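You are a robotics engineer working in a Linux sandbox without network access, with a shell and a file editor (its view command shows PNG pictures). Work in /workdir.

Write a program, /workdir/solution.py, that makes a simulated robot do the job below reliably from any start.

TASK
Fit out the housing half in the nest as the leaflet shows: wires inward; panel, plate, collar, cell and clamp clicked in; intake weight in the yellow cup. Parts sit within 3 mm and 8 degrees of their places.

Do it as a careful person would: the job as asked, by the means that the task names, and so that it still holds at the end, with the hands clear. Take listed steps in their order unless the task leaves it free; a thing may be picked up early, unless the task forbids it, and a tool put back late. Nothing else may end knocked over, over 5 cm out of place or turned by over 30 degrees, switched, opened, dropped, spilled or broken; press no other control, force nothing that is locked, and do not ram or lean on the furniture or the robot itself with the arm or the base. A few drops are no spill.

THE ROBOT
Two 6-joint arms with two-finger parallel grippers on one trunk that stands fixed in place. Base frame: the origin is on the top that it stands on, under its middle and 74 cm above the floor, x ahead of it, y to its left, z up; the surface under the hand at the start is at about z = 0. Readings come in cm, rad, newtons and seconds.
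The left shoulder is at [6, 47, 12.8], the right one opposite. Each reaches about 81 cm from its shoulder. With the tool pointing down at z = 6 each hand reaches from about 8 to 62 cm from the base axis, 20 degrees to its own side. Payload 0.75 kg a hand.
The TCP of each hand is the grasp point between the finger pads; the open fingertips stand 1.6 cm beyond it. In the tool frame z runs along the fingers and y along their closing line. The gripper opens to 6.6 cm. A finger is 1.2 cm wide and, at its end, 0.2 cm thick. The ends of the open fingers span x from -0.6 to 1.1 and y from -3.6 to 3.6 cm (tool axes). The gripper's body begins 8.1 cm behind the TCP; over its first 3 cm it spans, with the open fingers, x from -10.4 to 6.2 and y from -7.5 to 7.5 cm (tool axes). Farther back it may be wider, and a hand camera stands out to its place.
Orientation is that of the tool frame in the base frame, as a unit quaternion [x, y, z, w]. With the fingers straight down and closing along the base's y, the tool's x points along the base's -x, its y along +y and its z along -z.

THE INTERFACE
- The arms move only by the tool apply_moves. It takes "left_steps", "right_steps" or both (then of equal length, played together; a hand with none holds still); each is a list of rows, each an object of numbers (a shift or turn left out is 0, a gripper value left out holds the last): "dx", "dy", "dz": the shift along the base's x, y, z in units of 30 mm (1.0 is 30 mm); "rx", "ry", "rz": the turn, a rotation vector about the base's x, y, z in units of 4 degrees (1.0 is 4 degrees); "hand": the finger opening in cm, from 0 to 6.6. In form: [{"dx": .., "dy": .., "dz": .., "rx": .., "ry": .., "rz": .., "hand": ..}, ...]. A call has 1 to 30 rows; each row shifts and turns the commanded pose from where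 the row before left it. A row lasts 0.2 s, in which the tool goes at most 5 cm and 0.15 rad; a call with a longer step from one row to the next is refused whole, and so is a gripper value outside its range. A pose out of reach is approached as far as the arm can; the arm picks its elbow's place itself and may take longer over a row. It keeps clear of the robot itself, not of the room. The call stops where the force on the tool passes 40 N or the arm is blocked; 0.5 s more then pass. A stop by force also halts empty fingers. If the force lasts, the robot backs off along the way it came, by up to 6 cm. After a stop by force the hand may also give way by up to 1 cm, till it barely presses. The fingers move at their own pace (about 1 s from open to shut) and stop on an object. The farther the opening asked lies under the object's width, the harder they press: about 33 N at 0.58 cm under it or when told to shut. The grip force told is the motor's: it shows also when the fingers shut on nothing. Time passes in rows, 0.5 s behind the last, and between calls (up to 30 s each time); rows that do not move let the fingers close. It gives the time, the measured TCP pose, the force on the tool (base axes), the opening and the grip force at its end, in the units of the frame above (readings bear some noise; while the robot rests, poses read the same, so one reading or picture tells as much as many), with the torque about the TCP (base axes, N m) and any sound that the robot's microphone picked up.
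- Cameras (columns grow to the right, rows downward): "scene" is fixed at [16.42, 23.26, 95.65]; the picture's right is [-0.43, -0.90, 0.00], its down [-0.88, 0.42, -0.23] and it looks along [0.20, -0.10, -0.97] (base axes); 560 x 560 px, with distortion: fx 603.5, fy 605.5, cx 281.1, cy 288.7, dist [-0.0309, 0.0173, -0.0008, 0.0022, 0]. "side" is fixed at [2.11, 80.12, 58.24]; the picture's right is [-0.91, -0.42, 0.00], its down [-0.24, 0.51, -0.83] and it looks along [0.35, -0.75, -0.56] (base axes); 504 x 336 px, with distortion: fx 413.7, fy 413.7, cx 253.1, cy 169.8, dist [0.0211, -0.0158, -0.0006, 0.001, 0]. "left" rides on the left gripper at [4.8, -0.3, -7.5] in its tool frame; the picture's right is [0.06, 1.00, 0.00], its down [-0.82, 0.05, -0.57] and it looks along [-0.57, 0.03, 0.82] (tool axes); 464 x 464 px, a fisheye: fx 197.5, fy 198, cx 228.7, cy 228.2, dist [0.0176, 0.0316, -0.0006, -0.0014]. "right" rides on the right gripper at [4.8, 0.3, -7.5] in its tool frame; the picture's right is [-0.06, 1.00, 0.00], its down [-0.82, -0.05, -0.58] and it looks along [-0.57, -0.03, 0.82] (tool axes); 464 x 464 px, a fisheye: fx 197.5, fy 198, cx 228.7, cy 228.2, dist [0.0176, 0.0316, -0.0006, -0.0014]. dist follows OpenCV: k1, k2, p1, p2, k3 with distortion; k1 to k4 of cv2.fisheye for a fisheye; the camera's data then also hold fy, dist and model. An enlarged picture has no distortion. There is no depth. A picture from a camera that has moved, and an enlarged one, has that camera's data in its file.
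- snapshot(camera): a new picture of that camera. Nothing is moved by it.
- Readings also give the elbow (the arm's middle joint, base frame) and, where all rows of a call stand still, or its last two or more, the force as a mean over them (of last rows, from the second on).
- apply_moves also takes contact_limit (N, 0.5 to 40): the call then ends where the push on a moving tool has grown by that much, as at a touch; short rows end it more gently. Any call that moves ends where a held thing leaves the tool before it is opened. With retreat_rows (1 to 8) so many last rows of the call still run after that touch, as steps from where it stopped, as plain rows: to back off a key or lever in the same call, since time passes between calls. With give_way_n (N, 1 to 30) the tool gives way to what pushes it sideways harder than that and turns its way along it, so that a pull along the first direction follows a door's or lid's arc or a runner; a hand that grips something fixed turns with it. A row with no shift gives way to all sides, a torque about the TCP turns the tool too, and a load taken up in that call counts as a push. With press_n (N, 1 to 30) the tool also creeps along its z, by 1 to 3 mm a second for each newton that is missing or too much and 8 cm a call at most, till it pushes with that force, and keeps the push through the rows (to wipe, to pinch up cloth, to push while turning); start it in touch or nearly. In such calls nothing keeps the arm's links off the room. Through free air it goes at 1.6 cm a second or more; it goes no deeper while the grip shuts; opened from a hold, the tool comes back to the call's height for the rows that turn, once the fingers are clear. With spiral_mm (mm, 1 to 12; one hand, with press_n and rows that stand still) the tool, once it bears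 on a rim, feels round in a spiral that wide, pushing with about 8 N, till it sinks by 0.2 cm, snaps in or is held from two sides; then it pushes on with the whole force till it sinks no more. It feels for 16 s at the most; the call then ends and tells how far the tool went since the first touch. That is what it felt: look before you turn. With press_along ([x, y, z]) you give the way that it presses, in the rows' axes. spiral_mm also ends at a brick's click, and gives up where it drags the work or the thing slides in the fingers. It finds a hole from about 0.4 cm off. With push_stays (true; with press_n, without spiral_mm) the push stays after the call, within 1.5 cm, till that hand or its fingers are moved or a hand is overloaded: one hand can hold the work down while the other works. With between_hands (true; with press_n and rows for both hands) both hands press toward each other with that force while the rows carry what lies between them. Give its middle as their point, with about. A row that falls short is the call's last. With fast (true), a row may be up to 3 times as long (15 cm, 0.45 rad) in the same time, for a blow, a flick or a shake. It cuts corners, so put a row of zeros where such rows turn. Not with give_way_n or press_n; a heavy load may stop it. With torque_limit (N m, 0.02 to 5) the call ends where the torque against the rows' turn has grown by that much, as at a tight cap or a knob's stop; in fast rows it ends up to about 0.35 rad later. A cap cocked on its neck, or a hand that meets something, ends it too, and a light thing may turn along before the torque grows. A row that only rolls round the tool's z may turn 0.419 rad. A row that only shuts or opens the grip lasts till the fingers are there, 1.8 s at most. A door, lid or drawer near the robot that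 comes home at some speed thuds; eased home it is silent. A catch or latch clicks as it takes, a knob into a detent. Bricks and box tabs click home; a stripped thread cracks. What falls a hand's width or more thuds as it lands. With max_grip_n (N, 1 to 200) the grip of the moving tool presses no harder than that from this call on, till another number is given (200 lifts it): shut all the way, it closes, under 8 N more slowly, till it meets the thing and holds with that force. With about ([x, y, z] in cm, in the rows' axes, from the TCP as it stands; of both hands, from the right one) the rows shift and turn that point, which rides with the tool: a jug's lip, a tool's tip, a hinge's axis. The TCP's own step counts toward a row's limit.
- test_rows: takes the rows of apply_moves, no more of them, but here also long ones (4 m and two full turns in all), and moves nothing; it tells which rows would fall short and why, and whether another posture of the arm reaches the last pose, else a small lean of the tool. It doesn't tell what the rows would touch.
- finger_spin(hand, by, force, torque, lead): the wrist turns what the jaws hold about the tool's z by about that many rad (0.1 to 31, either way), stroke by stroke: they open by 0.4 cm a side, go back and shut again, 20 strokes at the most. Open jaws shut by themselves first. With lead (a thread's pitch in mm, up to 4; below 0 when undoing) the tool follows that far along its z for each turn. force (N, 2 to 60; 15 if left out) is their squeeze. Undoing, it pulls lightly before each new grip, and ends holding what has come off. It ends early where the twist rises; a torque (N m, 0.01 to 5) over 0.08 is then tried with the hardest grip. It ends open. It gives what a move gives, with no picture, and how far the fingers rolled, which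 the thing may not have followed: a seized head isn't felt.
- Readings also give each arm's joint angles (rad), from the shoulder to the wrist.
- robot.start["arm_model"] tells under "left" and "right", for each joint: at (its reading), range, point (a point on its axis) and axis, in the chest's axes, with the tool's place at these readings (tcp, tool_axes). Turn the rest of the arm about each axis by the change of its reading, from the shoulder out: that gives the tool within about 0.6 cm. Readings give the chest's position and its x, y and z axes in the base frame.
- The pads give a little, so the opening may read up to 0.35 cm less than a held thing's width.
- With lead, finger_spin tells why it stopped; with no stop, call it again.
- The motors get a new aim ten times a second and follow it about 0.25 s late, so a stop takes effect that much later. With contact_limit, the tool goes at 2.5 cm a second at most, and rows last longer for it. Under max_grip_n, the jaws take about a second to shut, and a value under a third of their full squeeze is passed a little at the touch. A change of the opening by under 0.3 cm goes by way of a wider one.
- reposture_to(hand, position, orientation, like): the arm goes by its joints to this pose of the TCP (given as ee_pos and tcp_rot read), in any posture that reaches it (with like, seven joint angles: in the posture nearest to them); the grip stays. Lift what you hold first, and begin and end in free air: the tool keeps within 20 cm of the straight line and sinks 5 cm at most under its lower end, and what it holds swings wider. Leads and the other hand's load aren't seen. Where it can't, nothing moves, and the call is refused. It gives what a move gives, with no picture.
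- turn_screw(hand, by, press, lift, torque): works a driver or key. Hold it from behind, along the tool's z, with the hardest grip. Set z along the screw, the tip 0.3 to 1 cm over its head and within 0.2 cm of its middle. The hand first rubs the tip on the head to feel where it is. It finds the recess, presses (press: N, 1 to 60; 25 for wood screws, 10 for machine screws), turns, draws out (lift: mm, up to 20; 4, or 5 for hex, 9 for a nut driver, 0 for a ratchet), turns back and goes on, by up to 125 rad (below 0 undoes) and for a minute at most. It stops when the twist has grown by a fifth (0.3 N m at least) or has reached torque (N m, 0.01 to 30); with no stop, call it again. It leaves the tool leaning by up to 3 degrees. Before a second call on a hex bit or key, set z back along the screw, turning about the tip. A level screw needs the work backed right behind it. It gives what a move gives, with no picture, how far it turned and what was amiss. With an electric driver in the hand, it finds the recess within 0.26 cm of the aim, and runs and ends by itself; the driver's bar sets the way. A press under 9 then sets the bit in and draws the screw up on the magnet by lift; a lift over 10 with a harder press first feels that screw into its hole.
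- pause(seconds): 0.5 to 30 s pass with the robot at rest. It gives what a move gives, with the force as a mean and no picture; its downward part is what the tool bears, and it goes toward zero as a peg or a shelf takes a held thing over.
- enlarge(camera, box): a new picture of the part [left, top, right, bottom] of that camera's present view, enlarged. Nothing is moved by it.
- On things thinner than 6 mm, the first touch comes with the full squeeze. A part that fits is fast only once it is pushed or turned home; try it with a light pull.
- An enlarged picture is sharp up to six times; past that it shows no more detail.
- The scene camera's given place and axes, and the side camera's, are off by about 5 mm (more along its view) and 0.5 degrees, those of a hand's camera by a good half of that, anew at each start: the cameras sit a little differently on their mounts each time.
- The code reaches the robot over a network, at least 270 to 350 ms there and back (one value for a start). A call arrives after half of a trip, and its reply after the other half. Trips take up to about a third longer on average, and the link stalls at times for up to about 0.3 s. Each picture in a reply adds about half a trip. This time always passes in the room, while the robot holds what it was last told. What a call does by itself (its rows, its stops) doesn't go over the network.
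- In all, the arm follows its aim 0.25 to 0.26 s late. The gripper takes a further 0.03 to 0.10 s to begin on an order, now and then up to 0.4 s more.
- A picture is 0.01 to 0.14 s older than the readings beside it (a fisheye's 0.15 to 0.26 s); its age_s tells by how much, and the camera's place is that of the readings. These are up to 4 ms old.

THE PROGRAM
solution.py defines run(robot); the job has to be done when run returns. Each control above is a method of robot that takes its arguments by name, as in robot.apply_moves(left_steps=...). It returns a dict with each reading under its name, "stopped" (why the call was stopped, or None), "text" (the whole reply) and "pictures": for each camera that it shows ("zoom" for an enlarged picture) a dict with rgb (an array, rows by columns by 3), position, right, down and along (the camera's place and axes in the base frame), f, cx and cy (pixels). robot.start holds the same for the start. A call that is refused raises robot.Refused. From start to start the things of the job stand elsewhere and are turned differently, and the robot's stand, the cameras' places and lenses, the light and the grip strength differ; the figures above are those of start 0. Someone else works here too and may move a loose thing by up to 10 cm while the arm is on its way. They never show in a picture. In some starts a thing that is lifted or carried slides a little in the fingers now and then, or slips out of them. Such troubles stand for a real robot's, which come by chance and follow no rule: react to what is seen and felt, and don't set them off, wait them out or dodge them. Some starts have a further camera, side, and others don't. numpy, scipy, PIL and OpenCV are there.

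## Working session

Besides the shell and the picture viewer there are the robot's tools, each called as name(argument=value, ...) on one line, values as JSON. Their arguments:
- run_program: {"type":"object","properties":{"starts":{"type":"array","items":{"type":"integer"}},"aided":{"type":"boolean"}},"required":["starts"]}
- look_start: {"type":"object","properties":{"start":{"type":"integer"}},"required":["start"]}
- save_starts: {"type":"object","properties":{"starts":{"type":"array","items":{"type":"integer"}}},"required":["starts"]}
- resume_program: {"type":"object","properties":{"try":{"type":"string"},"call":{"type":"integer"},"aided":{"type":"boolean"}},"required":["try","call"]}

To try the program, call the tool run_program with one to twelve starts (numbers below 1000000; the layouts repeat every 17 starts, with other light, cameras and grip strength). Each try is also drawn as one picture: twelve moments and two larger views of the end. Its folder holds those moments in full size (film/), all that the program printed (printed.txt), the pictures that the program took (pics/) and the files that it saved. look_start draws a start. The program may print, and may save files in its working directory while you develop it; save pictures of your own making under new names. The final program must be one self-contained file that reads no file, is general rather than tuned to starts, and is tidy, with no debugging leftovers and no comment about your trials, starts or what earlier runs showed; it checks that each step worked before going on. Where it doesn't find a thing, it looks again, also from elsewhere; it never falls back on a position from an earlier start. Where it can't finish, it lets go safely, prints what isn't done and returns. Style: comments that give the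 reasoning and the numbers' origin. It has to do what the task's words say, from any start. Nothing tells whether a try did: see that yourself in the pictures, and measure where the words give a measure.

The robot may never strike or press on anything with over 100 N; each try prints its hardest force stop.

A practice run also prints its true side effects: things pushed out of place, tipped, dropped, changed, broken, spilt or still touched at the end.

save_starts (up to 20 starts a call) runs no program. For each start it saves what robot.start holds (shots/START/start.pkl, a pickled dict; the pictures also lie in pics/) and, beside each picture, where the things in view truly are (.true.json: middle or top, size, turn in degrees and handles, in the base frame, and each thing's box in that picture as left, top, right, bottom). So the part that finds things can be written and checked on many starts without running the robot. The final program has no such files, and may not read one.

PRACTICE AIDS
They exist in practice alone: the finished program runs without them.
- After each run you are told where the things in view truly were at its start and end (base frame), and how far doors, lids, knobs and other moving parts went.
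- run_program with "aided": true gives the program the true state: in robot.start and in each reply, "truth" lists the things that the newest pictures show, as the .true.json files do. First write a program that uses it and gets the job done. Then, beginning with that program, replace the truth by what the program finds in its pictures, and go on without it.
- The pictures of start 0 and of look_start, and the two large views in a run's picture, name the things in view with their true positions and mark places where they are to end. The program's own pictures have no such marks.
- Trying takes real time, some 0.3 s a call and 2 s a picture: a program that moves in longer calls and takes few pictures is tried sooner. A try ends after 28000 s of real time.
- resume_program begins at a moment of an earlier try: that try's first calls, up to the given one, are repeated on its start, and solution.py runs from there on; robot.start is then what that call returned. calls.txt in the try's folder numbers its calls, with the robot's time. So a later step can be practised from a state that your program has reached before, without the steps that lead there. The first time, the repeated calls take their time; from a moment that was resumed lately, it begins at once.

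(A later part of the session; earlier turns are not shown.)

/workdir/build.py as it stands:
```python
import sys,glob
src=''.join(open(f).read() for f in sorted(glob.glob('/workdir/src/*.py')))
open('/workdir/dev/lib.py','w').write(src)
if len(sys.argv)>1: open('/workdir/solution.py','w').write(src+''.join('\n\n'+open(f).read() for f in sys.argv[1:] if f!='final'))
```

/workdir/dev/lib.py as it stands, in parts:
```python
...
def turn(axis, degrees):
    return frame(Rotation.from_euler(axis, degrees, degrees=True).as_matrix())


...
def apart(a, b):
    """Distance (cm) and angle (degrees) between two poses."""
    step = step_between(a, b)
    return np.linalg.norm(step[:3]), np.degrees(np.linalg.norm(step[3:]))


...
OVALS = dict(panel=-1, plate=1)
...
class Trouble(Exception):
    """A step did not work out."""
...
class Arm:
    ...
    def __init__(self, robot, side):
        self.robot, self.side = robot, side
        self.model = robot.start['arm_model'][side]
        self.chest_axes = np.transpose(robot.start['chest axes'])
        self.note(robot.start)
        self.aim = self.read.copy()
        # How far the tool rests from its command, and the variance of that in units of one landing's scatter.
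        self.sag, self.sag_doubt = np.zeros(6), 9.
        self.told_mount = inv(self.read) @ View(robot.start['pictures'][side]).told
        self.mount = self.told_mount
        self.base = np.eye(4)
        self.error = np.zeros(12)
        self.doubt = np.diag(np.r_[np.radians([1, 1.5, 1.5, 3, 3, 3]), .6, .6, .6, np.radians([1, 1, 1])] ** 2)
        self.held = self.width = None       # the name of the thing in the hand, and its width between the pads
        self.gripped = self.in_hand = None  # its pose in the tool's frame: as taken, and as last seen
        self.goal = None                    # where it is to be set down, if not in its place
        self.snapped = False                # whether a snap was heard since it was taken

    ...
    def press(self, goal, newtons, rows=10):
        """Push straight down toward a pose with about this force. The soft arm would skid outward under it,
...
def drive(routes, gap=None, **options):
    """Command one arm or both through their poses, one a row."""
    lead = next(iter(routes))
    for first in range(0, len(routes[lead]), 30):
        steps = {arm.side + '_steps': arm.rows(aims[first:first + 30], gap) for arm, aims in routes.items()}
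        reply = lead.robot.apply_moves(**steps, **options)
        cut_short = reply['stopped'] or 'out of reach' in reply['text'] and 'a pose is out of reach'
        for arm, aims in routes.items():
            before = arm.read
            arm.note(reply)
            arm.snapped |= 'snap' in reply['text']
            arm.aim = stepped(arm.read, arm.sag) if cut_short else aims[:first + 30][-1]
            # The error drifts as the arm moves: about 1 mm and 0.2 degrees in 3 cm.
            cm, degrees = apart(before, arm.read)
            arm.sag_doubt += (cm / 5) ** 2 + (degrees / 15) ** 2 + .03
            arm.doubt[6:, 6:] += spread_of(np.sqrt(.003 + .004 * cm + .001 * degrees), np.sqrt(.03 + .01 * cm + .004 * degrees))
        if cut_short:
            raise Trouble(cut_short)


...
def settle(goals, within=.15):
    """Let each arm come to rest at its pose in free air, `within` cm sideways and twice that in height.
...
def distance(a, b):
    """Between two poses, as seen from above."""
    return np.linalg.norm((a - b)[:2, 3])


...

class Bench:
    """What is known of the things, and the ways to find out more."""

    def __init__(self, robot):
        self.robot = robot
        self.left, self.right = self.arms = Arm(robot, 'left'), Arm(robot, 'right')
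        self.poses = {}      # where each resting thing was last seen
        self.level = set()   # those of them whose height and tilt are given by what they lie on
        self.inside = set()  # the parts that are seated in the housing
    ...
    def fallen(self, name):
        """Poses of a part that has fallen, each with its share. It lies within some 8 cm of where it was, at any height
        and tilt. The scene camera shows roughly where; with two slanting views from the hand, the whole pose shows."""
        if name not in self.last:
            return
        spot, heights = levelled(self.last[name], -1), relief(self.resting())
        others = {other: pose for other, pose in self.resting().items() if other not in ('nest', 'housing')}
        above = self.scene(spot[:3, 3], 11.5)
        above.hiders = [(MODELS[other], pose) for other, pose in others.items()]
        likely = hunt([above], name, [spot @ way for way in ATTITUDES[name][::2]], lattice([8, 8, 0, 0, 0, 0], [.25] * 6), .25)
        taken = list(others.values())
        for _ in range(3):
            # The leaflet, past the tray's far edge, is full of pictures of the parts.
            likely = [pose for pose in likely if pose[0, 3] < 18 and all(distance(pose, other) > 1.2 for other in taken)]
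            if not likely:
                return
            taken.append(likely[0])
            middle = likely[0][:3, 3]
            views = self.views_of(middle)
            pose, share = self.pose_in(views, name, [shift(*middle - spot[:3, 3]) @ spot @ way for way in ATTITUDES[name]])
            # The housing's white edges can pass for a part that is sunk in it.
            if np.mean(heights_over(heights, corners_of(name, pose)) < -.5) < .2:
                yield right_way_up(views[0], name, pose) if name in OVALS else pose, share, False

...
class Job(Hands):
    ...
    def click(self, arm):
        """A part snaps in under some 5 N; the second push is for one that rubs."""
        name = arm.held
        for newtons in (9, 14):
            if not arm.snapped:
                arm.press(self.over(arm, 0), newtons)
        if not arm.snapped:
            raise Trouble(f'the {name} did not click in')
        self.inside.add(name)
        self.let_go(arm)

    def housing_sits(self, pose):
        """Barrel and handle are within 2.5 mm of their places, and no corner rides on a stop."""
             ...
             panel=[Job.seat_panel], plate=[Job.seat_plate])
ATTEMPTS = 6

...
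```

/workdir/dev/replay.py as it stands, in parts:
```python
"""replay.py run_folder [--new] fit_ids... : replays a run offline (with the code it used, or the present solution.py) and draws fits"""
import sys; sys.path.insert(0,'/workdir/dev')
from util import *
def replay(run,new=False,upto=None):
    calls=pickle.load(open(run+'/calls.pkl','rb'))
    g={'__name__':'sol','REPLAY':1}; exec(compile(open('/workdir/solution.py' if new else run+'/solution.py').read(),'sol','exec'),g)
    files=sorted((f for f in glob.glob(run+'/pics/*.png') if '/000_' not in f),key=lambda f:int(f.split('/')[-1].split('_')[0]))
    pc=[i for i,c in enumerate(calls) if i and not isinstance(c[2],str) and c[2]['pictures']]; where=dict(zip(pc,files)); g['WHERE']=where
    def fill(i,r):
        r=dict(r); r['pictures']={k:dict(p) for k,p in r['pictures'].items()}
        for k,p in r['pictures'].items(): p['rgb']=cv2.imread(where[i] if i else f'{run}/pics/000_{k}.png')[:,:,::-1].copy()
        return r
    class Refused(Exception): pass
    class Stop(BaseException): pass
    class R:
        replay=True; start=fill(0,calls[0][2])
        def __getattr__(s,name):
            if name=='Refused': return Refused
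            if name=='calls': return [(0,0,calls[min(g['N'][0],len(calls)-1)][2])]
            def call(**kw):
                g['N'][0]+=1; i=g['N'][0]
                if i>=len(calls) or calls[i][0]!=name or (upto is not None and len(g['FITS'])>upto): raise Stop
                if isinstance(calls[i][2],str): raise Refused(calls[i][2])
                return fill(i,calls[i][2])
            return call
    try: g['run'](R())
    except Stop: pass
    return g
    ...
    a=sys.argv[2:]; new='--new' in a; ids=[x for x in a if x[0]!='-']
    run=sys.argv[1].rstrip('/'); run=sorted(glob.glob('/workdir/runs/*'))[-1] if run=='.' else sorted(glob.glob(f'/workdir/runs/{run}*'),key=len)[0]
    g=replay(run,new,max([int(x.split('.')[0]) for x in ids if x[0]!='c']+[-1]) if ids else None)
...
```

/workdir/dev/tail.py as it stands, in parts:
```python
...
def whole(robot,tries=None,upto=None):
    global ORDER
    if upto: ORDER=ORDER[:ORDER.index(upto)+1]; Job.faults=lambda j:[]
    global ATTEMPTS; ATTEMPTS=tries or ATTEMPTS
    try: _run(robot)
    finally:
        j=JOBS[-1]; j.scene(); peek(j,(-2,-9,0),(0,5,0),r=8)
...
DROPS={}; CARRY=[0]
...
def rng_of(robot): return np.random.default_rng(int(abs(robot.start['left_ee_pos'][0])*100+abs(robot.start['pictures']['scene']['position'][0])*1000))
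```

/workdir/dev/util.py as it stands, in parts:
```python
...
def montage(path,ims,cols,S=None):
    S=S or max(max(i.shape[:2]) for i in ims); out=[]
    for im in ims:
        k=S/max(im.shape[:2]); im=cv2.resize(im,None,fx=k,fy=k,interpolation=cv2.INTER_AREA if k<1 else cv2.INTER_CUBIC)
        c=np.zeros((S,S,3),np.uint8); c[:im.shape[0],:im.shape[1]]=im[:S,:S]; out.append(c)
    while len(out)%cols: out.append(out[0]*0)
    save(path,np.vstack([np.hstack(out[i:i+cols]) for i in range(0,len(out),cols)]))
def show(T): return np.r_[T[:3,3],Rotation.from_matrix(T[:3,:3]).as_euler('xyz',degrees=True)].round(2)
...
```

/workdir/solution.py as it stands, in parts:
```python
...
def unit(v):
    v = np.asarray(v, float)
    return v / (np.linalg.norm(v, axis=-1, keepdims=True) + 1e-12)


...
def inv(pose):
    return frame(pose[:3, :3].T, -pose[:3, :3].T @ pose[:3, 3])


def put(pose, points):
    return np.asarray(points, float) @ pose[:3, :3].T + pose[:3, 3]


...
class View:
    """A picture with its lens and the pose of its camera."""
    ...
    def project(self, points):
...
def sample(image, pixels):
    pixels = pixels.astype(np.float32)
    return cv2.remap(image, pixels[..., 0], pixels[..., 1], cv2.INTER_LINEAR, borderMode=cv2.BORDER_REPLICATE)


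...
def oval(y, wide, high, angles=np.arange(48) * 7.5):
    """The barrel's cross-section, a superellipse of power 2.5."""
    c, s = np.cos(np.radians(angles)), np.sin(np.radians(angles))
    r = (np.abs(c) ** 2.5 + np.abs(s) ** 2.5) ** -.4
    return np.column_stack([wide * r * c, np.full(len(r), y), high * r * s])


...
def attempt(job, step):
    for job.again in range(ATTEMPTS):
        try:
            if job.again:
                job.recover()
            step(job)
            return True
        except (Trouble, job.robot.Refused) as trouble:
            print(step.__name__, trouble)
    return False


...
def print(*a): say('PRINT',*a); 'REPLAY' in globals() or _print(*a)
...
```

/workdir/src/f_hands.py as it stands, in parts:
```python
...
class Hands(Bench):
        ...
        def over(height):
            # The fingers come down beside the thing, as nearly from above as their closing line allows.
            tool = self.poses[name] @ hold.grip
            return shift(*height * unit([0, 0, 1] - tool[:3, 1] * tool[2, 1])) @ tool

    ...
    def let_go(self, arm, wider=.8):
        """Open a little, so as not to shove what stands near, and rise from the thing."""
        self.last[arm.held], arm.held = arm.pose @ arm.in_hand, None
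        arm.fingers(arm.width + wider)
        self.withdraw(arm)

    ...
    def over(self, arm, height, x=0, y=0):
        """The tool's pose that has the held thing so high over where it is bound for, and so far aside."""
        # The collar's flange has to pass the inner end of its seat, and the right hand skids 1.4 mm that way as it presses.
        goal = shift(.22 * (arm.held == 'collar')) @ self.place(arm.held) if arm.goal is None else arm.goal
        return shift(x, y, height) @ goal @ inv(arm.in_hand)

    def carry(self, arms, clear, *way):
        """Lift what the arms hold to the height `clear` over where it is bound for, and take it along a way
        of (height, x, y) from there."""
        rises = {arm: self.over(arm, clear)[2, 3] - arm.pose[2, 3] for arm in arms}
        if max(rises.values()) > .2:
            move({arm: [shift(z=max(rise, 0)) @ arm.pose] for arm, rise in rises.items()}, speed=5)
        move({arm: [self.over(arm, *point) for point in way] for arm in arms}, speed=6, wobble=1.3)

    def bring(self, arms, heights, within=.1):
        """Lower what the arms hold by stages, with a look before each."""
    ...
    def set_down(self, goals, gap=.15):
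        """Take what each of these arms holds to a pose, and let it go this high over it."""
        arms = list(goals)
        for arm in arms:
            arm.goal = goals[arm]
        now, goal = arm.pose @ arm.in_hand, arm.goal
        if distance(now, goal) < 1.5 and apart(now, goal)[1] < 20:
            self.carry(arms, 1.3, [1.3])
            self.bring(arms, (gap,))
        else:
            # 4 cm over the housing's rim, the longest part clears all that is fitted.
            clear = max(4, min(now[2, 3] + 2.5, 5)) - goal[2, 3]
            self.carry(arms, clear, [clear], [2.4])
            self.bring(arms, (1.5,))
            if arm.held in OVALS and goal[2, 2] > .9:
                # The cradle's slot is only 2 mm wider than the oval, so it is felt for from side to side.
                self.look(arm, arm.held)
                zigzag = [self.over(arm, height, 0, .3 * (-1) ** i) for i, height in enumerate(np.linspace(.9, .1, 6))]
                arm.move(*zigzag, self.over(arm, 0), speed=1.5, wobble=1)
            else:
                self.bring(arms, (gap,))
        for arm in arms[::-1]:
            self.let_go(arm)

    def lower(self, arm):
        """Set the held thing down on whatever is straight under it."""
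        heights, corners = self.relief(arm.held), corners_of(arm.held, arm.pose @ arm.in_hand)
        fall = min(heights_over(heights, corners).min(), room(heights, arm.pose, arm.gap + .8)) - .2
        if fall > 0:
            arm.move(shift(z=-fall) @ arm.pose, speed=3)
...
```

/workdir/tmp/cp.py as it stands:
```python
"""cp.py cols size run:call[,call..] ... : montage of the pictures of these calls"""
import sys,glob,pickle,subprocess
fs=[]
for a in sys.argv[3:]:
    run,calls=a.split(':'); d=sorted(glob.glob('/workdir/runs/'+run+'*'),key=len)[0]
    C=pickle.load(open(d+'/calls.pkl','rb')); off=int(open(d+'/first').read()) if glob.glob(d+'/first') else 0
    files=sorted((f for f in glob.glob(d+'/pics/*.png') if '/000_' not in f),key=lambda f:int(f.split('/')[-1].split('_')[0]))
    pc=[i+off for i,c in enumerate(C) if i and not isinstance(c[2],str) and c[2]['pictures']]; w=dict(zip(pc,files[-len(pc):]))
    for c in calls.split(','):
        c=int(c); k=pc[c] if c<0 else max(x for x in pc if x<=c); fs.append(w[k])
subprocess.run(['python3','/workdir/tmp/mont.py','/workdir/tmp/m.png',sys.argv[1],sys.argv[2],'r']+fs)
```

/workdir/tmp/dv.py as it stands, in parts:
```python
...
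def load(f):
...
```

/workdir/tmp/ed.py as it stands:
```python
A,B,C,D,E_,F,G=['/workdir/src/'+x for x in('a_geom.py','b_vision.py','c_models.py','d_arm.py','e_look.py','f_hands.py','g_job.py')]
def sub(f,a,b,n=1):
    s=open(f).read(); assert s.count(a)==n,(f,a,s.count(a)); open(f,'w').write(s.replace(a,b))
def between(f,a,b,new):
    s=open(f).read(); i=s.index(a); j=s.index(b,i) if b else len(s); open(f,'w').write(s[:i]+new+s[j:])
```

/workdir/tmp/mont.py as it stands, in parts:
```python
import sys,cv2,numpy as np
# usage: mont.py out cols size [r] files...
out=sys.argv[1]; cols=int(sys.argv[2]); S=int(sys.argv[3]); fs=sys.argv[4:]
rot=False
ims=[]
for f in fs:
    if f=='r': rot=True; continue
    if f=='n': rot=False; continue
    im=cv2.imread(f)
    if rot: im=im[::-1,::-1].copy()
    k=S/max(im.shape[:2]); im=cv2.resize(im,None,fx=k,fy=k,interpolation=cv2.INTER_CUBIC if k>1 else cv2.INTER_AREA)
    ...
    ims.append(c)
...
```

```bash
cd /workdir && cat src/b_vision.py
```

```text
# ---------------------------------------------------------------- seeing
# A thing is found by laying the edges of its model over the pictures. Each edge names a tint: a measure
# of colour that is greater on its inner side than on its outer side.
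def blackness(rgb):
    """Black is dark and has no hue, while the mat is as dark but green, in the shade too. Red against blue counts
    less, for a warm or cool cast shifts it. Past 85, about where the mat lies, all is equally far from black."""
    red, green, blue = cv2.split(cv2.GaussianBlur(rgb, (0, 0), .7))
    grey = (red + green + blue) / 3
    return -np.minimum(np.hypot(250 * (green - grey), 55 * (red - blue)) / (grey + 15) + grey / 2, 85)


def mix(*weights):
    return lambda rgb: rgb @ np.float32(weights)


TINTS = dict(blue=mix(-1, 0, 1), brown=mix(1, -.5, -.5), yellow=mix(0, 1, -1), purple=mix(0, -1, 1), dark=mix(-.5, -.5, 0),
             white=lambda rgb: rgb.min(2), black=blackness)
Edges = namedtuple('Edges', 'points normals tints names')
# The things named may move together, by a twist in the frame `pivot` that has the covariance `spread`.
Freedom = namedtuple('Freedom', 'names pivot spread')
Match = namedtuple('Match', 'poses shares counts moves spreads')


class View:
    """A picture with its lens and the pose of its camera."""

    def __init__(self, picture):
        self.rgb = picture['rgb']
        self.focal = np.array([picture['f'], picture.get('fy', picture['f'])])
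        self.centre = np.array([picture['cx'], picture['cy']])
        self.dist = picture.get('dist')
        self.fisheye = picture.get('model') == 'fisheye'
        u, _, v = np.linalg.svd(np.column_stack([picture[k] for k in ('right', 'down', 'along')]))
        self.told = self.pose = frame(u @ v, picture['position'])
        self.hiders = []  # (model, pose) of things that only stand in the way
        self.channels = {}

    def channel(self, tint, blur=0):
        key = tint, round(blur, 1)
        if key not in self.channels:
            self.channels[key] = cv2.GaussianBlur(self.channel(tint), (0, 0), blur) if key[1] else TINTS[tint](np.float32(self.rgb))
        return self.channels[key]

    def project(self, points):
        seen, k = put(inv(self.pose), points), self.dist
        if self.fisheye:
            radius = np.hypot(seen[..., 0], seen[..., 1]) + 1e-9
            angle = np.arctan2(radius, seen[..., 2])
            flat = seen[..., :2] * (angle * np.polyval([*k[3::-1], 1], angle ** 2) / radius)[..., None]
        else:
            flat = seen[..., :2] / np.maximum(seen[..., 2:], 1e-2)
            if k is not None:
                x, y = flat[..., 0], flat[..., 1]
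                r2 = x * x + y * y
                gain = np.polyval([k[4], k[1], k[0], 1], r2)
                flat = np.stack([x * gain + 2 * k[2] * x * y + k[3] * (r2 + 2 * x * x),
                                 y * gain + 2 * k[3] * x * y + k[2] * (r2 + 2 * y * y)], -1)
        return flat * self.focal + self.centre

    def shows(self, pixels):
        inside = ((pixels > 4) & (pixels < np.array(self.rgb.shape[1::-1]) - 5)).all(-1)
        # A fisheye's picture is a disc that just fits the frame.
        return inside & (not self.fisheye or np.linalg.norm(pixels - self.centre, axis=-1) < .475 * len(self.rgb))

    def scale(self, points):
        """Pixels for a centimetre at these points."""
        return self.focal[0] / np.median(np.linalg.norm(np.atleast_2d(points) - self.pose[:3, 3], axis=1))


def sample(image, pixels):
    pixels = pixels.astype(np.float32)
    return cv2.remap(image, pixels[..., 0], pixels[..., 1], cv2.INTER_LINEAR, borderMode=cv2.BORDER_REPLICATE)


def along_path(path, eye, spacing, least):
    """Points on a path that look evenly spread from the eye, and its direction at each."""
    legs = np.diff(path, axis=0)
    run = np.r_[0, np.cumsum(np.linalg.norm(np.cross(legs, unit(path[1:] - eye)), axis=1) + 1e-9)]
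    count = max(int(run[-1] / spacing), least)
    at = (np.arange(count) + .5) * run[-1] / count
    leg = np.searchsorted(run, at) - 1
    return path[leg] + legs[leg] * ((at - run[leg]) / np.diff(run)[leg])[:, None], unit(legs[leg])


class Body:
    """A convex piece. With a tint, its outline is an edge where `keep` says so. It hides what is behind it
    (if it is hollow, only the edges of the nest)."""

    def __init__(self, corners, tint=None, keep=None, hollow=False):
        self.corners, self.tint, self.keep, self.hollow = np.asarray(corners, float), tint, keep, hollow
        self.planes = np.unique(ConvexHull(self.corners).equations.round(5), axis=0)
        self.middle = self.corners.mean(0)

    def edge(self, eye, spacing):
        rays = self.corners - eye
        ahead = unit(self.middle - eye)
        across = np.linalg.svd(ahead[None])[2][1:]
        flat = rays @ across.T / np.maximum(rays @ ahead, 1e-2)[:, None]
        rim = cv2.convexHull(np.float32(1000 * flat), returnPoints=False)[:, 0]
        points, tangent = along_path(self.corners[np.r_[rim, rim[0]]], eye, spacing, 8)
        outward = unit(np.cross(tangent, points - eye))
        outward *= np.sign(((points - self.middle) * outward).sum(1))[:, None]
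        return points, tangent, outward, self.keep(points) if self.keep else np.ones(len(points), bool)

    def crossed(self, points, eye, margin, first):
        """Which lines of sight pass through the body, from `first` cm in front of their point on."""
        height = points @ self.planes[:, :3].T + self.planes[:, 3] - margin
        slope = unit(eye - points) @ self.planes[:, :3].T + 1e-9
        meet = -height / slope
        enter = np.where(slope < 0, meet, first).max(1)
        leave = np.where(slope > 0, meet, np.inf).min(1)
        return (enter < leave) & (enter < np.linalg.norm(eye - points, axis=1))


class Line:
    """The edge of a flat top, with the drop on its right. It counts only where it faces away
    from the eye, for on the near side top and flank have the same colour."""

    def __init__(self, corners, tint):
        self.corners, self.tint = np.asarray(corners, float), tint

    def edge(self, eye, spacing):
        points, tangent = along_path(self.corners, eye, spacing, 2)
        side, sight = unit(np.cross(tangent, UP)), unit(points - eye)
        outward = unit(np.cross(tangent, sight))
        outward *= np.sign(((side + UP) * outward).sum(1))[:, None]
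        return points, tangent, outward, ((side * sight).sum(1) > -.03) & (sight @ UP < 0)


class Ring:
    """The edge of a band round the y axis of a cylinder; the band ends toward +y or -y, as `way` says."""

    def __init__(self, corners, tint, way):
        self.corners, self.tint, self.way = np.vstack([corners, corners[:1]]), tint, way

    def edge(self, eye, spacing):
        points, tangent = along_path(self.corners, eye, spacing, 8)
        facing = (unit(points * [1, 0, 1]) * unit(eye - points)).sum(1)
        return points, tangent, np.tile([0., self.way, 0], (len(points), 1)), facing > .3


def edges_of(view, poses, spacing):
    """The edges that a view should show of the things at these poses, about `spacing` pixels apart."""
    eye, found = view.pose[:3, 3], []
    for name, pose in poses.items():
        local_eye = put(inv(pose), eye)
        for piece in MODELS[name]:
            if piece.tint:
                distance = np.linalg.norm(piece.corners - local_eye, axis=1).mean()
                points, tangent, outward, keep = piece.edge(local_eye, spacing * distance / view.focal[0])
                found.append((put(pose, points[keep]), tangent[keep] @ pose[:3, :3].T, outward[keep] @ pose[:3, :3].T,
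                              *(np.full(keep.sum(), label) for label in (piece.tint, name, id(piece)))))
    found = [np.concatenate(column) for column in zip(*found)]
    # An edge seen nearly end-on has no clear direction in the picture.
    keep = view.shows(view.project(found[0])) & (np.abs((unit(found[0] - eye) * found[1]).sum(1)) < .97)
    points, tangent, outward, tints, names, owner = (column[keep] for column in found)
    pixels, keep = view.project(points), np.ones(len(points), bool)
    normals = unit((view.project(points + .01 * tangent) - pixels)[:, ::-1] * [1, -1])
    normals *= np.sign((normals * (view.project(points + .01 * outward) - pixels)).sum(1))[:, None]
    for name, model, pose in [(n, MODELS[n], p) for n, p in poses.items()] + [('', *hider) for hider in view.hiders]:
        local, local_eye, own = put(inv(pose), points), put(inv(pose), eye), names == name
        for body in model:
            if isinstance(body, Body):
                # Pieces of one colour melt into one outline, whichever is in front.
                melts = own & (tints == body.tint)
                for which, margin, first in ((melts, -.01, -9), (own & ~melts, -.01, .1), (~own, .08, .3)):
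                    which = which & keep & (names == 'nest' if body.hollow else owner != id(body))
                    if which.any():
                        keep[which] = ~body.crossed(local[which], local_eye, margin, first)
    return Edges(points[keep], normals[keep], tints[keep], names[keep])


def nearest_steps(view, edges, reach):
    """For each edge point, the best step in its tint within `reach` pixels across it, and a weight."""
    blur = max(1, reach / 6)
    across = np.arange(-reach - 3 * blur, reach + 3 * blur + .01, .5)
    pixels, normals = view.project(edges.points), edges.normals
    profile = np.zeros((len(pixels), len(across)), np.float32)
    for tint in set(edges.tints):
        own = edges.tints == tint
        line = pixels[own, None] + across[:, None] * normals[own, None]
        for aside in (-1.2, 0, 1.2):
            profile[own] += sample(view.channel(tint), line + aside * normals[own, None, ::-1] * [1, -1]) / 3
    fall = -2 * gaussian_filter1d(profile, 2 * blur, axis=1, order=1)
    before, here, after = fall[:, :-2], fall[:, 1:-1], fall[:, 2:]
    peaks = (here > before) & (here >= after) & (np.abs(across[1:-1]) <= reach)
    score = np.where(peaks, here * np.exp(-.5 * (across[1:-1] / reach) ** 2), 0)
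    best = np.arange(len(pixels)), score.argmax(1)
    curve = np.minimum(before[best] - 2 * here[best] + after[best], -1e-6)
    offset = across[1:-1][best[1]] + .5 * np.clip(.5 * (before[best] - after[best]) / curve, -1, 1)
    # The grain makes falls of up to about 2 grey levels a pixel.
    weight = np.clip((np.where(score[best] > 0, here[best], 0) * blur - 2) / 5, 0, 1)
    return pixels + normals * offset[:, None], weight


def evidence(view, poses, pivot, moves, grain):
    """How well the view shows these things after each of many moves (twists in the frame `pivot`, about
    `grain` cm apart): the sum of the steps across their edges, and the number of edge points."""
    width = max(1, grain * view.scale([pose[:3, 3] for pose in poses.values()]))
    edges = edges_of(view, poses, 1.5 * width)
    turns = Rotation.from_rotvec(moves[:, 3:]).as_matrix()
    score, stride = np.zeros(len(moves)), len(edges.points) // 300 + 1
    for tint in set(edges.tints[::stride]):
        own = np.flatnonzero(edges.tints[::stride] == tint) * stride
        image = view.channel(tint, .5 * width)
        local = put(inv(pivot), edges.points[own])
        pixels = view.project(put(pivot, local @ turns.transpose(0, 2, 1) + moves[:, None, :3]))
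        aside = .8 * width * edges.normals[own]
        # Clipped, so that many fair edges count for more than a few glaring ones.
        score += np.clip(sample(image, pixels - aside) - sample(image, pixels + aside), -25, 25).sum(1)
    return score, len(edges.points[::stride])


def search(view, poses, pivot, moves, grain):
    """The best of these moves; none, if the view would show next to nothing of the things."""
    score, count = evidence(view, poses, pivot, moves, grain)
    return moves[score.argmax()] * (count >= 5)


def hunt(views, name, guesses, shifts, grain):
    """Guesses at a thing's pose, each after the shift (in the first camera's axes) that suits the views best,
    in the order of their merit. Dividing by the root of the count is fair to long and short outlines."""
    axes, ranked = views[0].pose[:3, :3], []
    for guess in guesses:
        scores, counts = zip(*(evidence(view, {name: guess}, frame(axes), shifts, grain) for view in views))
        score = np.sum(scores, axis=0) / np.sqrt(sum(counts) + 1)
        ranked.append((score.max(), shift(*axes @ shifts[score.argmax(), :3]) @ guess))
    return [pose for _, pose in sorted(ranked, key=lambda entry: -entry[0])]


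def lattice(spans, steps):
    """All twists within +-spans, at these steps."""
    axes = [np.arange(-round(span / step), round(span / step) + 1) * step for span, step in zip(spans, steps)]
    return np.stack(np.meshgrid(*axes), -1).reshape(-1, 6)


def fit(views, poses, freedoms, reaches, moves=None):
    """Move the things, as their freedoms allow, till their edges lie on those of the views. `reaches` are the
    ever shorter distances (cm) at which edges are sought. A thing's share is that of its edges that agree."""
    def placed(moves):
        now = dict(poses)
        for (names, pivot, _), move in zip(freedoms, moves):
            now.update({name: pivot @ twist(move) @ inv(pivot) @ now[name] for name in names})
        return now

    moves = np.zeros((len(freedoms), 6)) if moves is None else np.array(moves)
    stiffness = block_diag(*(np.linalg.inv(freedom.spread) for freedom in freedoms))
    for reach in reaches:
        then, marks = placed(moves), []
        for view in views:
            edges = edges_of(view, then, 4)
            if len(edges.points):
                scale = view.scale(edges.points)
                pixels = np.clip(reach * scale, 2, 30)
                marks.append((view, edges, scale, pixels, *nearest_steps(view, edges, pixels)))
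        for _ in range(3):
            now, information, pull = placed(moves), stiffness.copy(), stiffness @ moves.ravel()
            agreeing, expected = Counter(), Counter()
            for view, edges, scale, pixels, hits, weight in marks:
                points = edges.points.copy()
                for name in poses:
                    points[edges.names == name] = put(now[name] @ inv(then[name]), points[edges.names == name])
                miss, *nudged = (((view.project(points + d) - hits) * edges.normals).sum(1) for d in 1e-3 * np.eye(4, 3, -1))
                rise = (np.transpose(nudged) - miss[:, None]) / 1e-3
                slope = np.hstack([part @ pivot[:3, :3] * np.isin(edges.names, list(names))[:, None]
                                   for names, pivot, _ in freedoms for part in (rise, np.cross(points - pivot[:3, 3], rise))])
                # Edges are good to half a pixel, models to 0.2 mm; neighbours on an edge err together.
                noise = max(np.hypot(.5, .02 * scale), pixels / 3)
                trust = .3 * weight / (1 + (miss / noise) ** 2) ** 2 / noise ** 2
                information += slope.T * trust @ slope
                pull += slope.T @ (trust * miss)
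                agreeing.update(edges.names[(weight > .2) & (np.abs(miss) < np.hypot(1, .05 * scale))])
                expected.update(edges.names)
            moves = moves - np.linalg.solve(information, pull).reshape(-1, 6)
    spread = np.linalg.inv(information)
    return Match(placed(moves), {name: agreeing[name] / max(expected[name], 1) for name in poses}, agreeing, moves,
                 [spread[i:i + 6, i:i + 6] for i in range(0, len(spread), 6)])


def fit_best(views, name, guesses, spread, reaches):
    """One thing's pose and share, from the guess that ends best: most edges that agree, and few that do not.
    The spread is about the thing's own origin, in the outer axes."""
    matches = [fit(views, {name: pose}, [Freedom([name], shift(*pose[:3, 3]), spread)], reaches) for pose in guesses]
    best = max(matches, key=lambda match: match.counts[name] * match.shares[name] ** 2)
    return best.poses[name], best.shares[name]


def spread_of(cm, degrees):
    return np.diag(np.r_[np.broadcast_to(cm, 3), np.radians(np.broadcast_to(degrees, 3))] ** 2)


def spots(view, tint, shape, height, area, cell, turns, most):
    """The likeliest level poses, best first, of a flat shape that stands out in a tint at this height.
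    `shape` lists polygons, each with 1 (solid) or 0 (a hole); `area` is (x0, x1, y0, y1)."""
    xs, ys = np.arange(area[0], area[1], cell), np.arange(area[2], area[3], cell)
    plan = np.stack(np.broadcast_arrays(xs[None], ys[:, None], height), -1)
    pixels = view.project(plan)
    image = sample(view.channel(tint, .4 * cell * view.scale(plan[len(ys) // 2, len(xs) // 2])), pixels)
    half = int(max(np.linalg.norm(polygon, axis=1).max() for polygon, _ in shape) / cell) + 5
    best, best_turn = np.full(image.shape, -np.inf), np.zeros(image.shape)
    for degrees in turns:
        mask = np.zeros((2 * half + 1,) * 2, np.uint8)
        for polygon, solid in shape:
            cv2.fillPoly(mask, [np.int32(16 * (np.array(polygon) @ turn('z', degrees)[:2, :2].T / cell + half))], solid, shift=4)
        band = cv2.dilate(mask, np.ones((7, 7), np.uint8)) - mask
        inner, outer = (cv2.filter2D(image, -1, np.float32(part / part.sum())) for part in (mask, band))
        # Contrast over the unevenness within and around: a stray bright thing then scores low.
        uneven = sum(cv2.filter2D(image ** 2, -1, np.float32(part / part.sum())) for part in (mask, band)) - inner ** 2 - outer ** 2
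        score = (inner - outer) / np.sqrt(np.maximum(uneven, 0) + 25)
        best_turn[score > best], best = degrees, np.maximum(score, best)
    best[~view.shows(pixels)] = -np.inf
    found = []
    for _ in range(most):
        row, column = np.unravel_index(best.argmax(), best.shape)
        found.append(shift(xs[column], ys[row], height) @ turn('z', best_turn[row, column]))
        best[np.hypot(xs - xs[column], (ys - ys[row])[:, None]) < .5 * half * cell] = -np.inf
    return found
```

```bash
cd /workdir && cat > tmp/cue.py <<'E'
import sys; sys.path.insert(0,'/workdir/dev')
import replay as RP, re, pickle, numpy as np, cv2, glob
run=sys.argv[1]
d='/workdir/runs/'+run
src=open(d+'/solution.py').read()
hook='''
_rwu=right_way_up
def right_way_up(view,name,pose):
    v=copy.copy(view); v.channels={}; v.hiders=[]
    out=_rwu(view,name,pose)
    pickle.dump((N[0],v.__dict__,name,pose,out),open('/workdir/tmp/cue_%s_%%d.pkl'%%N[0],'wb'))
    return out
'''%run
import builtins
_open=builtins.open
class F:
    def __init__(s,t): s.t=t
    def read(s): return s.t
RP.open=lambda p,*a: F(src+hook) if p.endswith('solution.py') else _open(p,*a)
RP.replay(d)
E
(timeout 560 python3 tmp/cue.py 033_start8 & timeout 560 python3 tmp/cue.py 033_start10; wait); ls tmp/cue_*
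```

```text
tmp/cue_033_start10_197.pkl
tmp/cue_033_start10_252.pkl
tmp/cue_033_start10_297.pkl
tmp/cue_033_start8_186.pkl
```

```bash
cd /workdir && cat > tmp/cue2.py <<'E'
import sys,glob,pickle; sys.path.insert(0,'/workdir/dev')
from util import *
g={'__name__':'sol','REPLAY':1}; exec(open('/workdir/solution.py').read(),g); globals().update({k:v for k,v in g.items() if k[0]!='_'})
ims=[]
for f in sorted(glob.glob('/workdir/tmp/cue_*.pkl')):
    n,vd,name,pose,out=pickle.load(open(f,'rb')); view=View.__new__(View); view.__dict__.update(vd)
    facing = unit(put(inv(pose), view.pose[:3, 3]))[1]
    face = np.array([oval(.2 * np.sign(facing), 1.8 * size, 1.1 * size) for size in np.linspace(.4, 1, 8)])
    px=view.project(put(pose, face)); rgb=sample(np.float32(view.rgb), px)
    red, green, blue = cv2.split(rgb)
    print(f[-22:],show(pose),show(out)[3],round(facing,2),np.mean(np.minimum(red, blue) < .75 * green - 3).round(2), np.quantile(green/(np.maximum(red,blue)+5),[.5,.7,.8,.9]).round(2))
    im=view.rgb.copy()
    for u in px.reshape(-1,2): cv2.circle(im,(int(u[0]),int(u[1])),1,(255,0,255),-1)
    ims.append(im)
montage('/workdir/tmp/m.png',ims,4,390)
E
python3 tmp/cue2.py
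```

```text
(no output)
```

View /workdir/tmp/m.png

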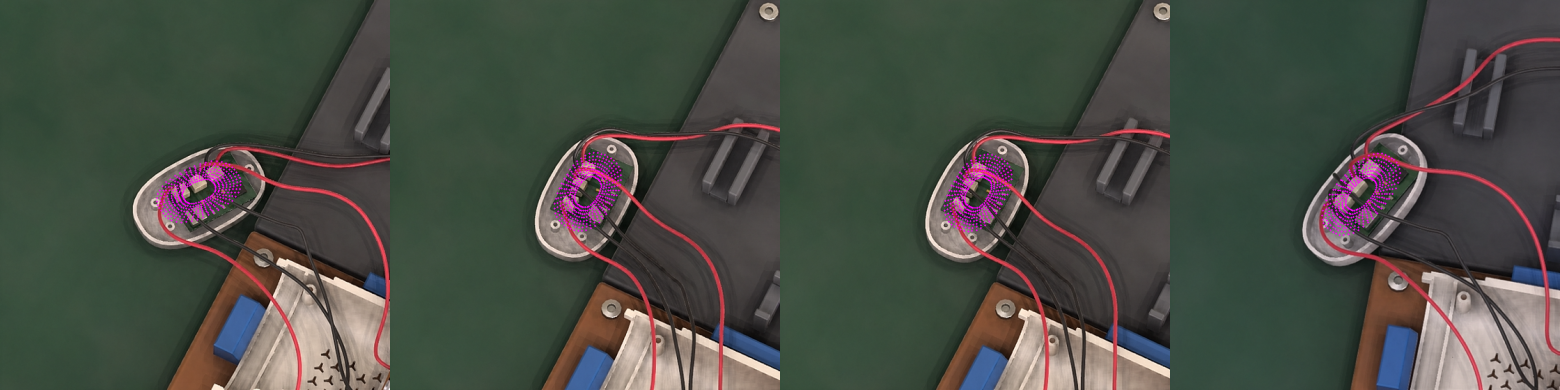

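```bash
cd /workdir && sed -i 's/    print(f/    g["_print"](f/' tmp/cue2.py && python3 tmp/cue2.py; grep -n "def sample" -A3 src/b_vision.py
```

```text
ue_033_start10_197.pkl [  4.79  14.76  -2.45  87.64   6.74 -32.  ] 87.64 0.88 0.14 [0.88 1.03 1.13 1.18]
ue_033_start10_252.pkl [  7.62  14.31  -2.62 -82.27   2.51  -0.83] 97.73 -0.91 0.13 [0.88 1.08 1.15 1.2 ]
ue_033_start10_297.pkl [  7.53  14.42  -2.68 -90.78   1.6   -1.25] 89.22 -0.9 0.13 [0.88 1.06 1.16 1.19]
cue_033_start8_186.pkl [   6.4    13.07   -1.96 -106.35   -9.23  -30.  ] 73.65 -0.84 0.14 [0.91 1.05 1.2  1.25]
72:def sample(image, pixels):
73-    pixels = pixels.astype(np.float32)
74-    return cv2.remap(image, pixels[..., 0], pixels[..., 1], cv2.INTER_LINEAR, borderMode=cv2.BORDER_REPLICATE)
75-
```

```bash
cd /workdir && grep -h " plan p.*\[" runs/03[23]*/log.txt /dev/null | grep -v "left\|right" | wc -l; for r in runs/03[23]*; do grep -E "plan (panel|plate)" $r/log.txt | sed "s|^|$(basename $r) |"; done | sed 's/  */ /g' | cut -c1-100
```

```text
37
032_start1 201 plan panel [ 11.06 7.25 -0.47 30.05 4.32 -11.63]
032_start1 258 plan panel [ -1.37 12.76 -1.6 -120.29 -15.2 -25.04]
032_start1 290 plan panel [ 8.32 14.62 -2.67 -89.84 0.52 -3.74]
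032_start13 221 plan panel [ 6.6 16.29 -1.63 -29.86 4.51 -26.61]
032_start13 307 plan plate [ 9.75 -8.57 0.22 -39. -6.68 2.73]
032_start2 242 plan plate [ 12.47 -8.46 0.21 -42.31 1.81 -0.87]
032_start3 212 plan panel [ 6.95 13.66 -2.42 -113.12 4.3 0.32]
032_start3 242 plan panel [ 8.12 14.98 -2.73 -84.03 1.5 -3.85]
032_start3 281 plan panel [ 10.72 10.49 0.23 -45.89 -10.88 8.4 ]
032_start4 212 plan panel [ 10.01 13.98 -1.42 -0.46 -3.99 -28.6 ]
032_start4 292 plan panel [ 6.23 10.8 -1.73 -89.06 0.45 19.97]
032_start4 330 plan panel [ 7.87 14.85 -2.92 93.6 5.43 0.94]
032_start4 330 plan panel [ 7.87 14.85 -2.92 93.6 5.43 0.94]
032_start5 184 plan plate [ 10.16 -10.15 0.76 -2.39 6.43 2.69]
032_start9 239 plan panel [ -5.15 7.96 -1.8 148.09 -0.87 -3.16]
032_start9 239 plan panel [ -5.15 7.96 -1.8 148.09 -0.87 -3.16]
032_start9 239 plan panel [ -5.15 7.96 -1.8 148.09 -0.87 -3.16]
032_start9 239 plan panel [ -5.15 7.96 -1.8 148.09 -0.87 -3.16]
033_start10 215 plan panel [ 4.79 14.76 -2.45 87.61 6.67 -31.9 ]
033_start10 270 plan panel [ 7.62 14.3 -2.62 97.73 2.52 -0.84]
033_start10 315 plan panel [ 7.53 14.42 -2.68 89.33 1.6 -1.21]
033_start10 348 plan panel [12.12 6.62 -1.67 85.13 -0.14 -3.08]
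033_start10 384 plan panel [ 11.76 7.91 -0.98 -64.02 -1.75 4.53]
033_start3 177 plan panel [11.16 8.38 0.02 47.57 1.36 0.05]
033_start3 210 plan panel [ 11.39 10.1 0.34 -31.47 -0.45 -4.83]
033_start4 211 plan panel [11.51 8.37 -0.01 49.44 -1.66 -4.01]
033_start4 248 plan panel [ 11.07 10.79 -0.67 -89.48 -1.27 -1.68]
033_start4 282 plan panel [ 11.47 9.73 -0.6 -89.24 -0.41 13.21]
033_start6 182 plan panel [ 4.52 14.03 -1.8 -94.33 -12.61 -19.13]
033_start6 215 plan panel [ 7.54 14.62 -2.53 -88.45 0.89 2.65]
033_start8 186 plan panel [ 6.39 13.04 -2.01 76.35 -11.24 -28.89]
033_start8 209 plan panel [ 7.48 13.98 -2.67 -82.13 2.68 -9.05]
033_start8 243 plan panel [ 11.4 9.59 0.6 -31.27 -4.05 -1.33]
033_start8 275 plan panel [ 11.07 10.71 -0.38 -72. -1.94 6.93]
033_start8 337 plan panel [ 0.17 10.87 -0.62 -88.47 0.84 -6.06]
033_start8 363 plan panel [ 9.58 12.89 -1.87 75.25 -4.05 -10.25]
033_start8 395 plan panel [ 11.42 8.26 -0.71 -84.93 -0.76 19.02]
```

```bash
cd /workdir && python3 tmp/cp.py 6 260 033_start3:171,174,177 033_start4:205,208,211 032_start1:195,198,201 032_start13:301,304,307 032_start2:236,239,242 032_start5:178,181,184 033_start10:342,345,348 033_start8:389,392,395
```

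```text
(no output)
```

View /workdir/tmp/m.png

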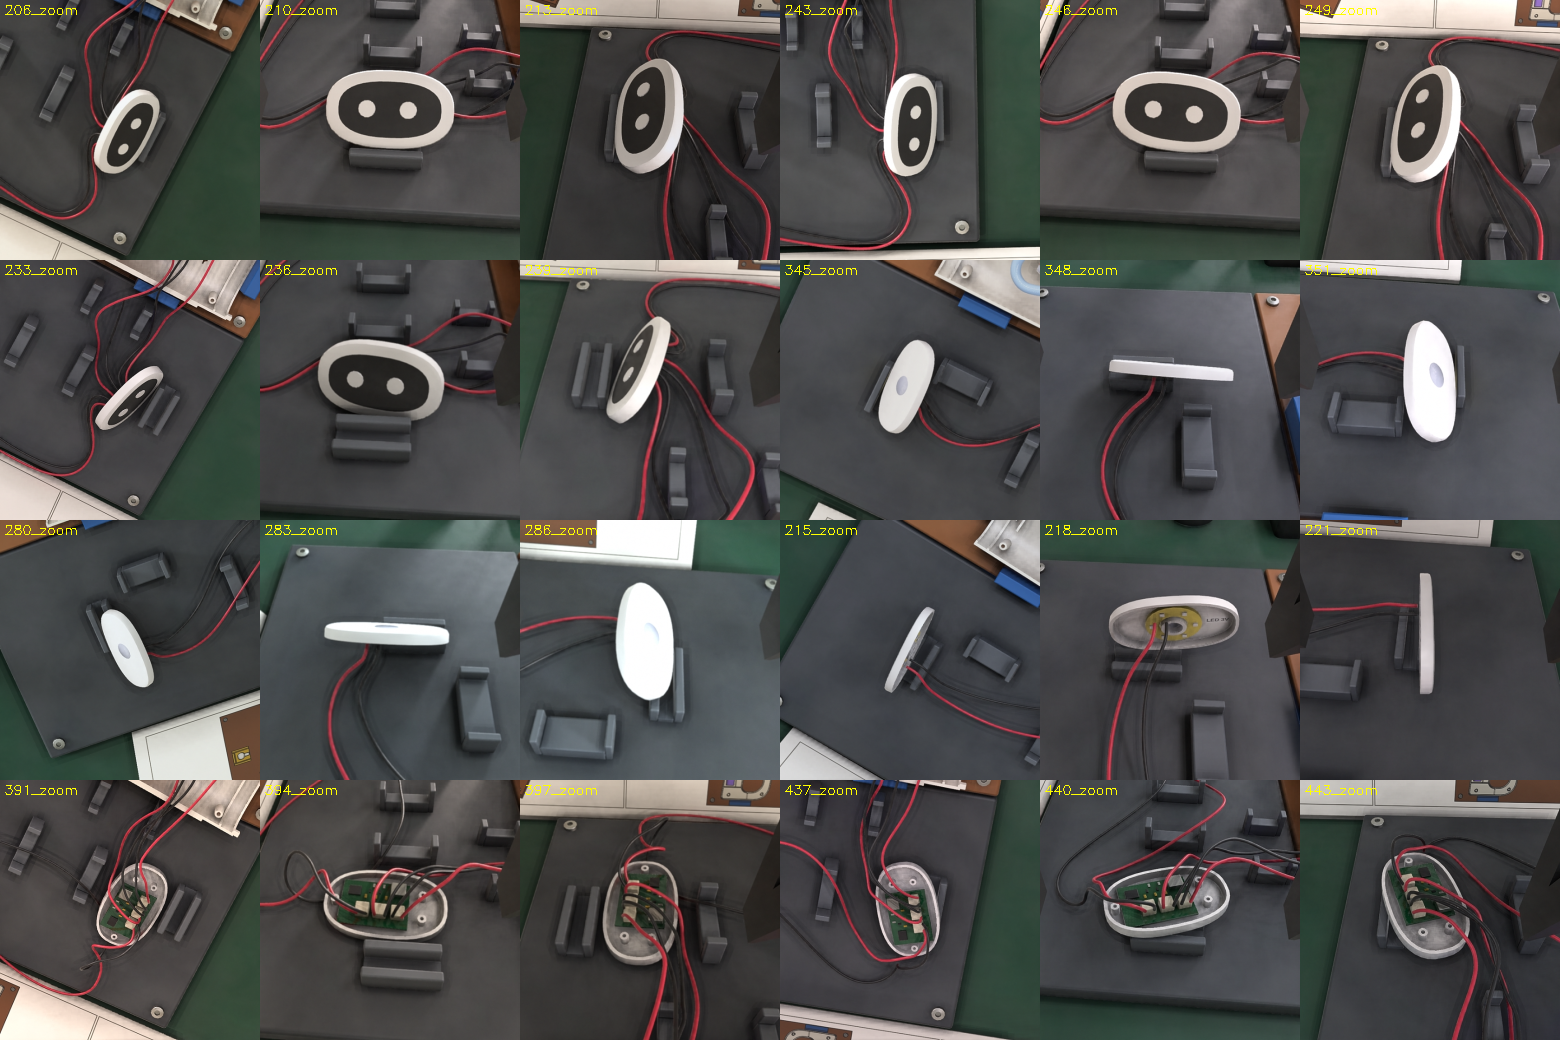

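```bash
cd /workdir && cat tmp/ed.py && python3 - <<'E'
import pickle
C=pickle.load(open('runs/033_start4/calls.pkl','rb'))
print([ (i,c[2].get('heard')) for i,c in enumerate(C) if not isinstance(c[2],str) and c[2].get('heard')], 'heard' in C[5][2], 'heard' in C[1][2])
E
```

```text
A,B,C,D,E_,F,G=['/workdir/src/'+x for x in('a_geom.py','b_vision.py','c_models.py','d_arm.py','e_look.py','f_hands.py','g_job.py')]
def sub(f,a,b,n=1):
    s=open(f).read(); assert s.count(a)==n,(f,a,s.count(a)); open(f,'w').write(s.replace(a,b))
def between(f,a,b,new):
    s=open(f).read(); i=s.index(a); j=s.index(b,i) if b else len(s); open(f,'w').write(s[:i]+new+s[j:])
[(56, 'snap'), (96, 'snap'), (160, 'snap'), (355, 'snap'), (356, 'pop')] False False
```

```bash
cd /workdir && cp -r src src_v5 && python3 - <<'E'
exec(open('tmp/ed.py').read())
sub(D,"            arm.snapped |= 'snap' in reply['text']\n","            arm.snapped = (arm.snapped or 'snap' in heard) and 'pop' not in heard\n")
sub(D,"        cut_short = reply['stopped'] or","        heard = reply.get('heard') or ''\n        cut_short = reply['stopped'] or")
sub(D,"# whether a snap was heard since it was taken","# whether it was heard to snap in, and not to pop out again")
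between(E_,"def right_way_up","class Bench",'''def right_way_up(views, name, pose):
    """An oval's outline is alike from both faces. The wired one bears a green or a yellow circuit board, which
    colours a third of its middle, while the other is black and white."""
    vote = 0
    for view in views:
        facing = unit(put(inv(pose), view.pose[:3, 3]))[1]
        face = np.array([oval(.2 * np.sign(facing), 1.8 * size, 1.1 * size) for size in np.linspace(.2, 1, 9)])
        rgb = sample(np.float32(view.rgb), view.project(put(pose, face)))
        coloured = np.mean(np.ptp(rgb, axis=2) > .18 * rgb.max(2) + 3)
        vote += (abs(facing) > .5) * facing * OVALS[name] * np.clip(coloured - .15, -.15, .15)
    return pose @ turn('x', 180) if vote < 0 else pose


''')
sub(E_,"right_way_up(views[0], name, pose)","right_way_up(views, name, pose)")
between(F,"            self.bring(arms, (1.5,))\n","        for arm in arms[::-1]:",'''            self.bring(arms, (1.5, 1.2) if slotted else (1.5, gap))
        for aside in (0, .2, -.2, .4, -.4) * slotted:
            # The cradle's slot is only 2 mm wider than an oval, and one that meets a rib stays 8 mm high.
            settle({arm: self.over(arm, 1.2, 0, aside)}, .1)
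            arm.press(self.over(arm, 0, 0, aside), 1)
            if (arm.pose @ arm.in_hand - goal)[2, 3] < .5:
                break
''')
sub(F,"        if distance(now, goal) < 1.5 and apart(now, goal)[1] < 20:\n            self.carry(arms, 1.3, [1.3])\n            self.bring(arms, (gap,))\n",
 "        slotted = arm.held in OVALS and bool(goal[2, 2] > .9)\n        if distance(now, goal) < 1.5 and apart(now, goal)[1] < 20:\n            self.carry(arms, 1.3, [1.3])\n            self.bring(arms, (1.2 if slotted else gap,))\n")
sub(G,"""        self.inside.add(name)
        self.let_go(arm)

    def housing_sits""","""        self.let_go(arm)
        if not arm.snapped:
            self.poses[name] = self.last[name]
            raise Trouble(f'the {name} has sprung out again')
        self.inside.add(name)

    def housing_sits""")
sub(G,"ATTEMPTS = 6","ATTEMPTS = 9")
E
sed -n '/def set_down/,/def lower/p' src/f_hands.py
cat > tmp/cue3.py <<'E'
import sys,glob,pickle; sys.path.insert(0,'/workdir/dev')
from util import *
import subprocess
def px(run,call):
    d=sorted(glob.glob('/workdir/runs/'+run+'*'),key=len)[0]; C=pickle.load(open(d+'/calls.pkl','rb'))
    files=sorted((f for f in glob.glob(d+'/pics/*.png') if '/000_' not in f),key=lambda f:int(f.split('/')[-1].split('_')[0]))
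    pc=[i for i,c in enumerate(C) if i and not isinstance(c[2],str) and c[2]['pictures']]; w=dict(zip(pc,files[-len(pc):]))
    return cv2.imread(w[call])[:,:,::-1]
for run,calls in dict([('033_start3',(171,174,177)),('033_start4',(205,208,211)),('032_start1',(195,198,201)),('032_start13',(301,307)),('032_start2',(236,242)),('032_start5',(181,)),('033_start10',(342,345,348)),('033_start8',(389,392,395,180,183,186))]).items():
    out=[]
    for c in calls:
        im=np.float32(px(run,c)); w=im.min(2); n=len(w)
        # rough centre: the white blob nearest the middle
        m=(cv2.GaussianBlur(w,(0,0),1)>120).astype(np.uint8); k,lab,st,ce=cv2.connectedComponentsWithStats(cv2.dilate(m,np.ones((9,9))))
        i=1+np.argmin([np.hypot(*(ce[j]-n/2))+1e3*(st[j,4]<1500) for j in range(1,k)])
        ys,xs=np.nonzero(lab==i); hull=cv2.convexHull(np.c_[xs,ys]); mid=hull.mean(0); mask=np.zeros_like(m); cv2.fillConvexPoly(mask,np.int32(mid+(hull-mid)*.55),1)
        rgb=im[mask>0]; out.append(round(float(np.mean(np.ptp(rgb,axis=1)>.18*rgb.max(1)+3)),2))
    print(run,out)
E
python3 tmp/cue3.py
```

```text
    def set_down(self, goals, gap=.15):
        """Take what each of these arms holds to a pose, and let it go this high over it."""
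        arms = list(goals)
        for arm in arms:
            arm.goal = goals[arm]
        now, goal = arm.pose @ arm.in_hand, arm.goal
        slotted = arm.held in OVALS and bool(goal[2, 2] > .9)
        if distance(now, goal) < 1.5 and apart(now, goal)[1] < 20:
            self.carry(arms, 1.3, [1.3])
            self.bring(arms, (1.2 if slotted else gap,))
        else:
            # 4 cm over the housing's rim, the longest part clears all that is fitted.
            clear = max(4, min(now[2, 3] + 2.5, 5)) - goal[2, 3]
            self.carry(arms, clear, [clear], [2.4])
            self.bring(arms, (1.5, 1.2) if slotted else (1.5, gap))
        for aside in (0, .2, -.2, .4, -.4) * slotted:
            # The cradle's slot is only 2 mm wider than an oval, and one that meets a rib stays 8 mm high.
            settle({arm: self.over(arm, 1.2, 0, aside)}, .1)
            arm.press(self.over(arm, 0, 0, aside), 1)
            if (arm.pose @ arm.in_hand - goal)[2, 3] < .5:
                break
        for arm in arms[::-1]:
            self.let_go(arm)

    def lower(self, arm):
033_start3 [0.0, 0.0, 0.01]
033_start4 [0.0, 0.0, 0.0]
032_start1 [0.01, 0.0, 0.0]
032_start13 [0.0, 0.0]
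032_start2 [0.0, 0.0]
032_start5 [0.53]
033_start10 [0.7, 0.66, 0.62]
033_start8 [0.53, 0.41, 0.49, 0.42, 0.53, 0.34]
```

```bash
cd /workdir && cat > tmp/main.py <<'E'
def main(robot):
    rng=rng_of(robot)
    DROPS[rng.choice(['pump','collar'])]=[rng.uniform(1.5,17)]
    whole(robot,6,upto='pump')
E
python3 build.py dev/tail.py tmp/main.py
```

```text
(no output)
```

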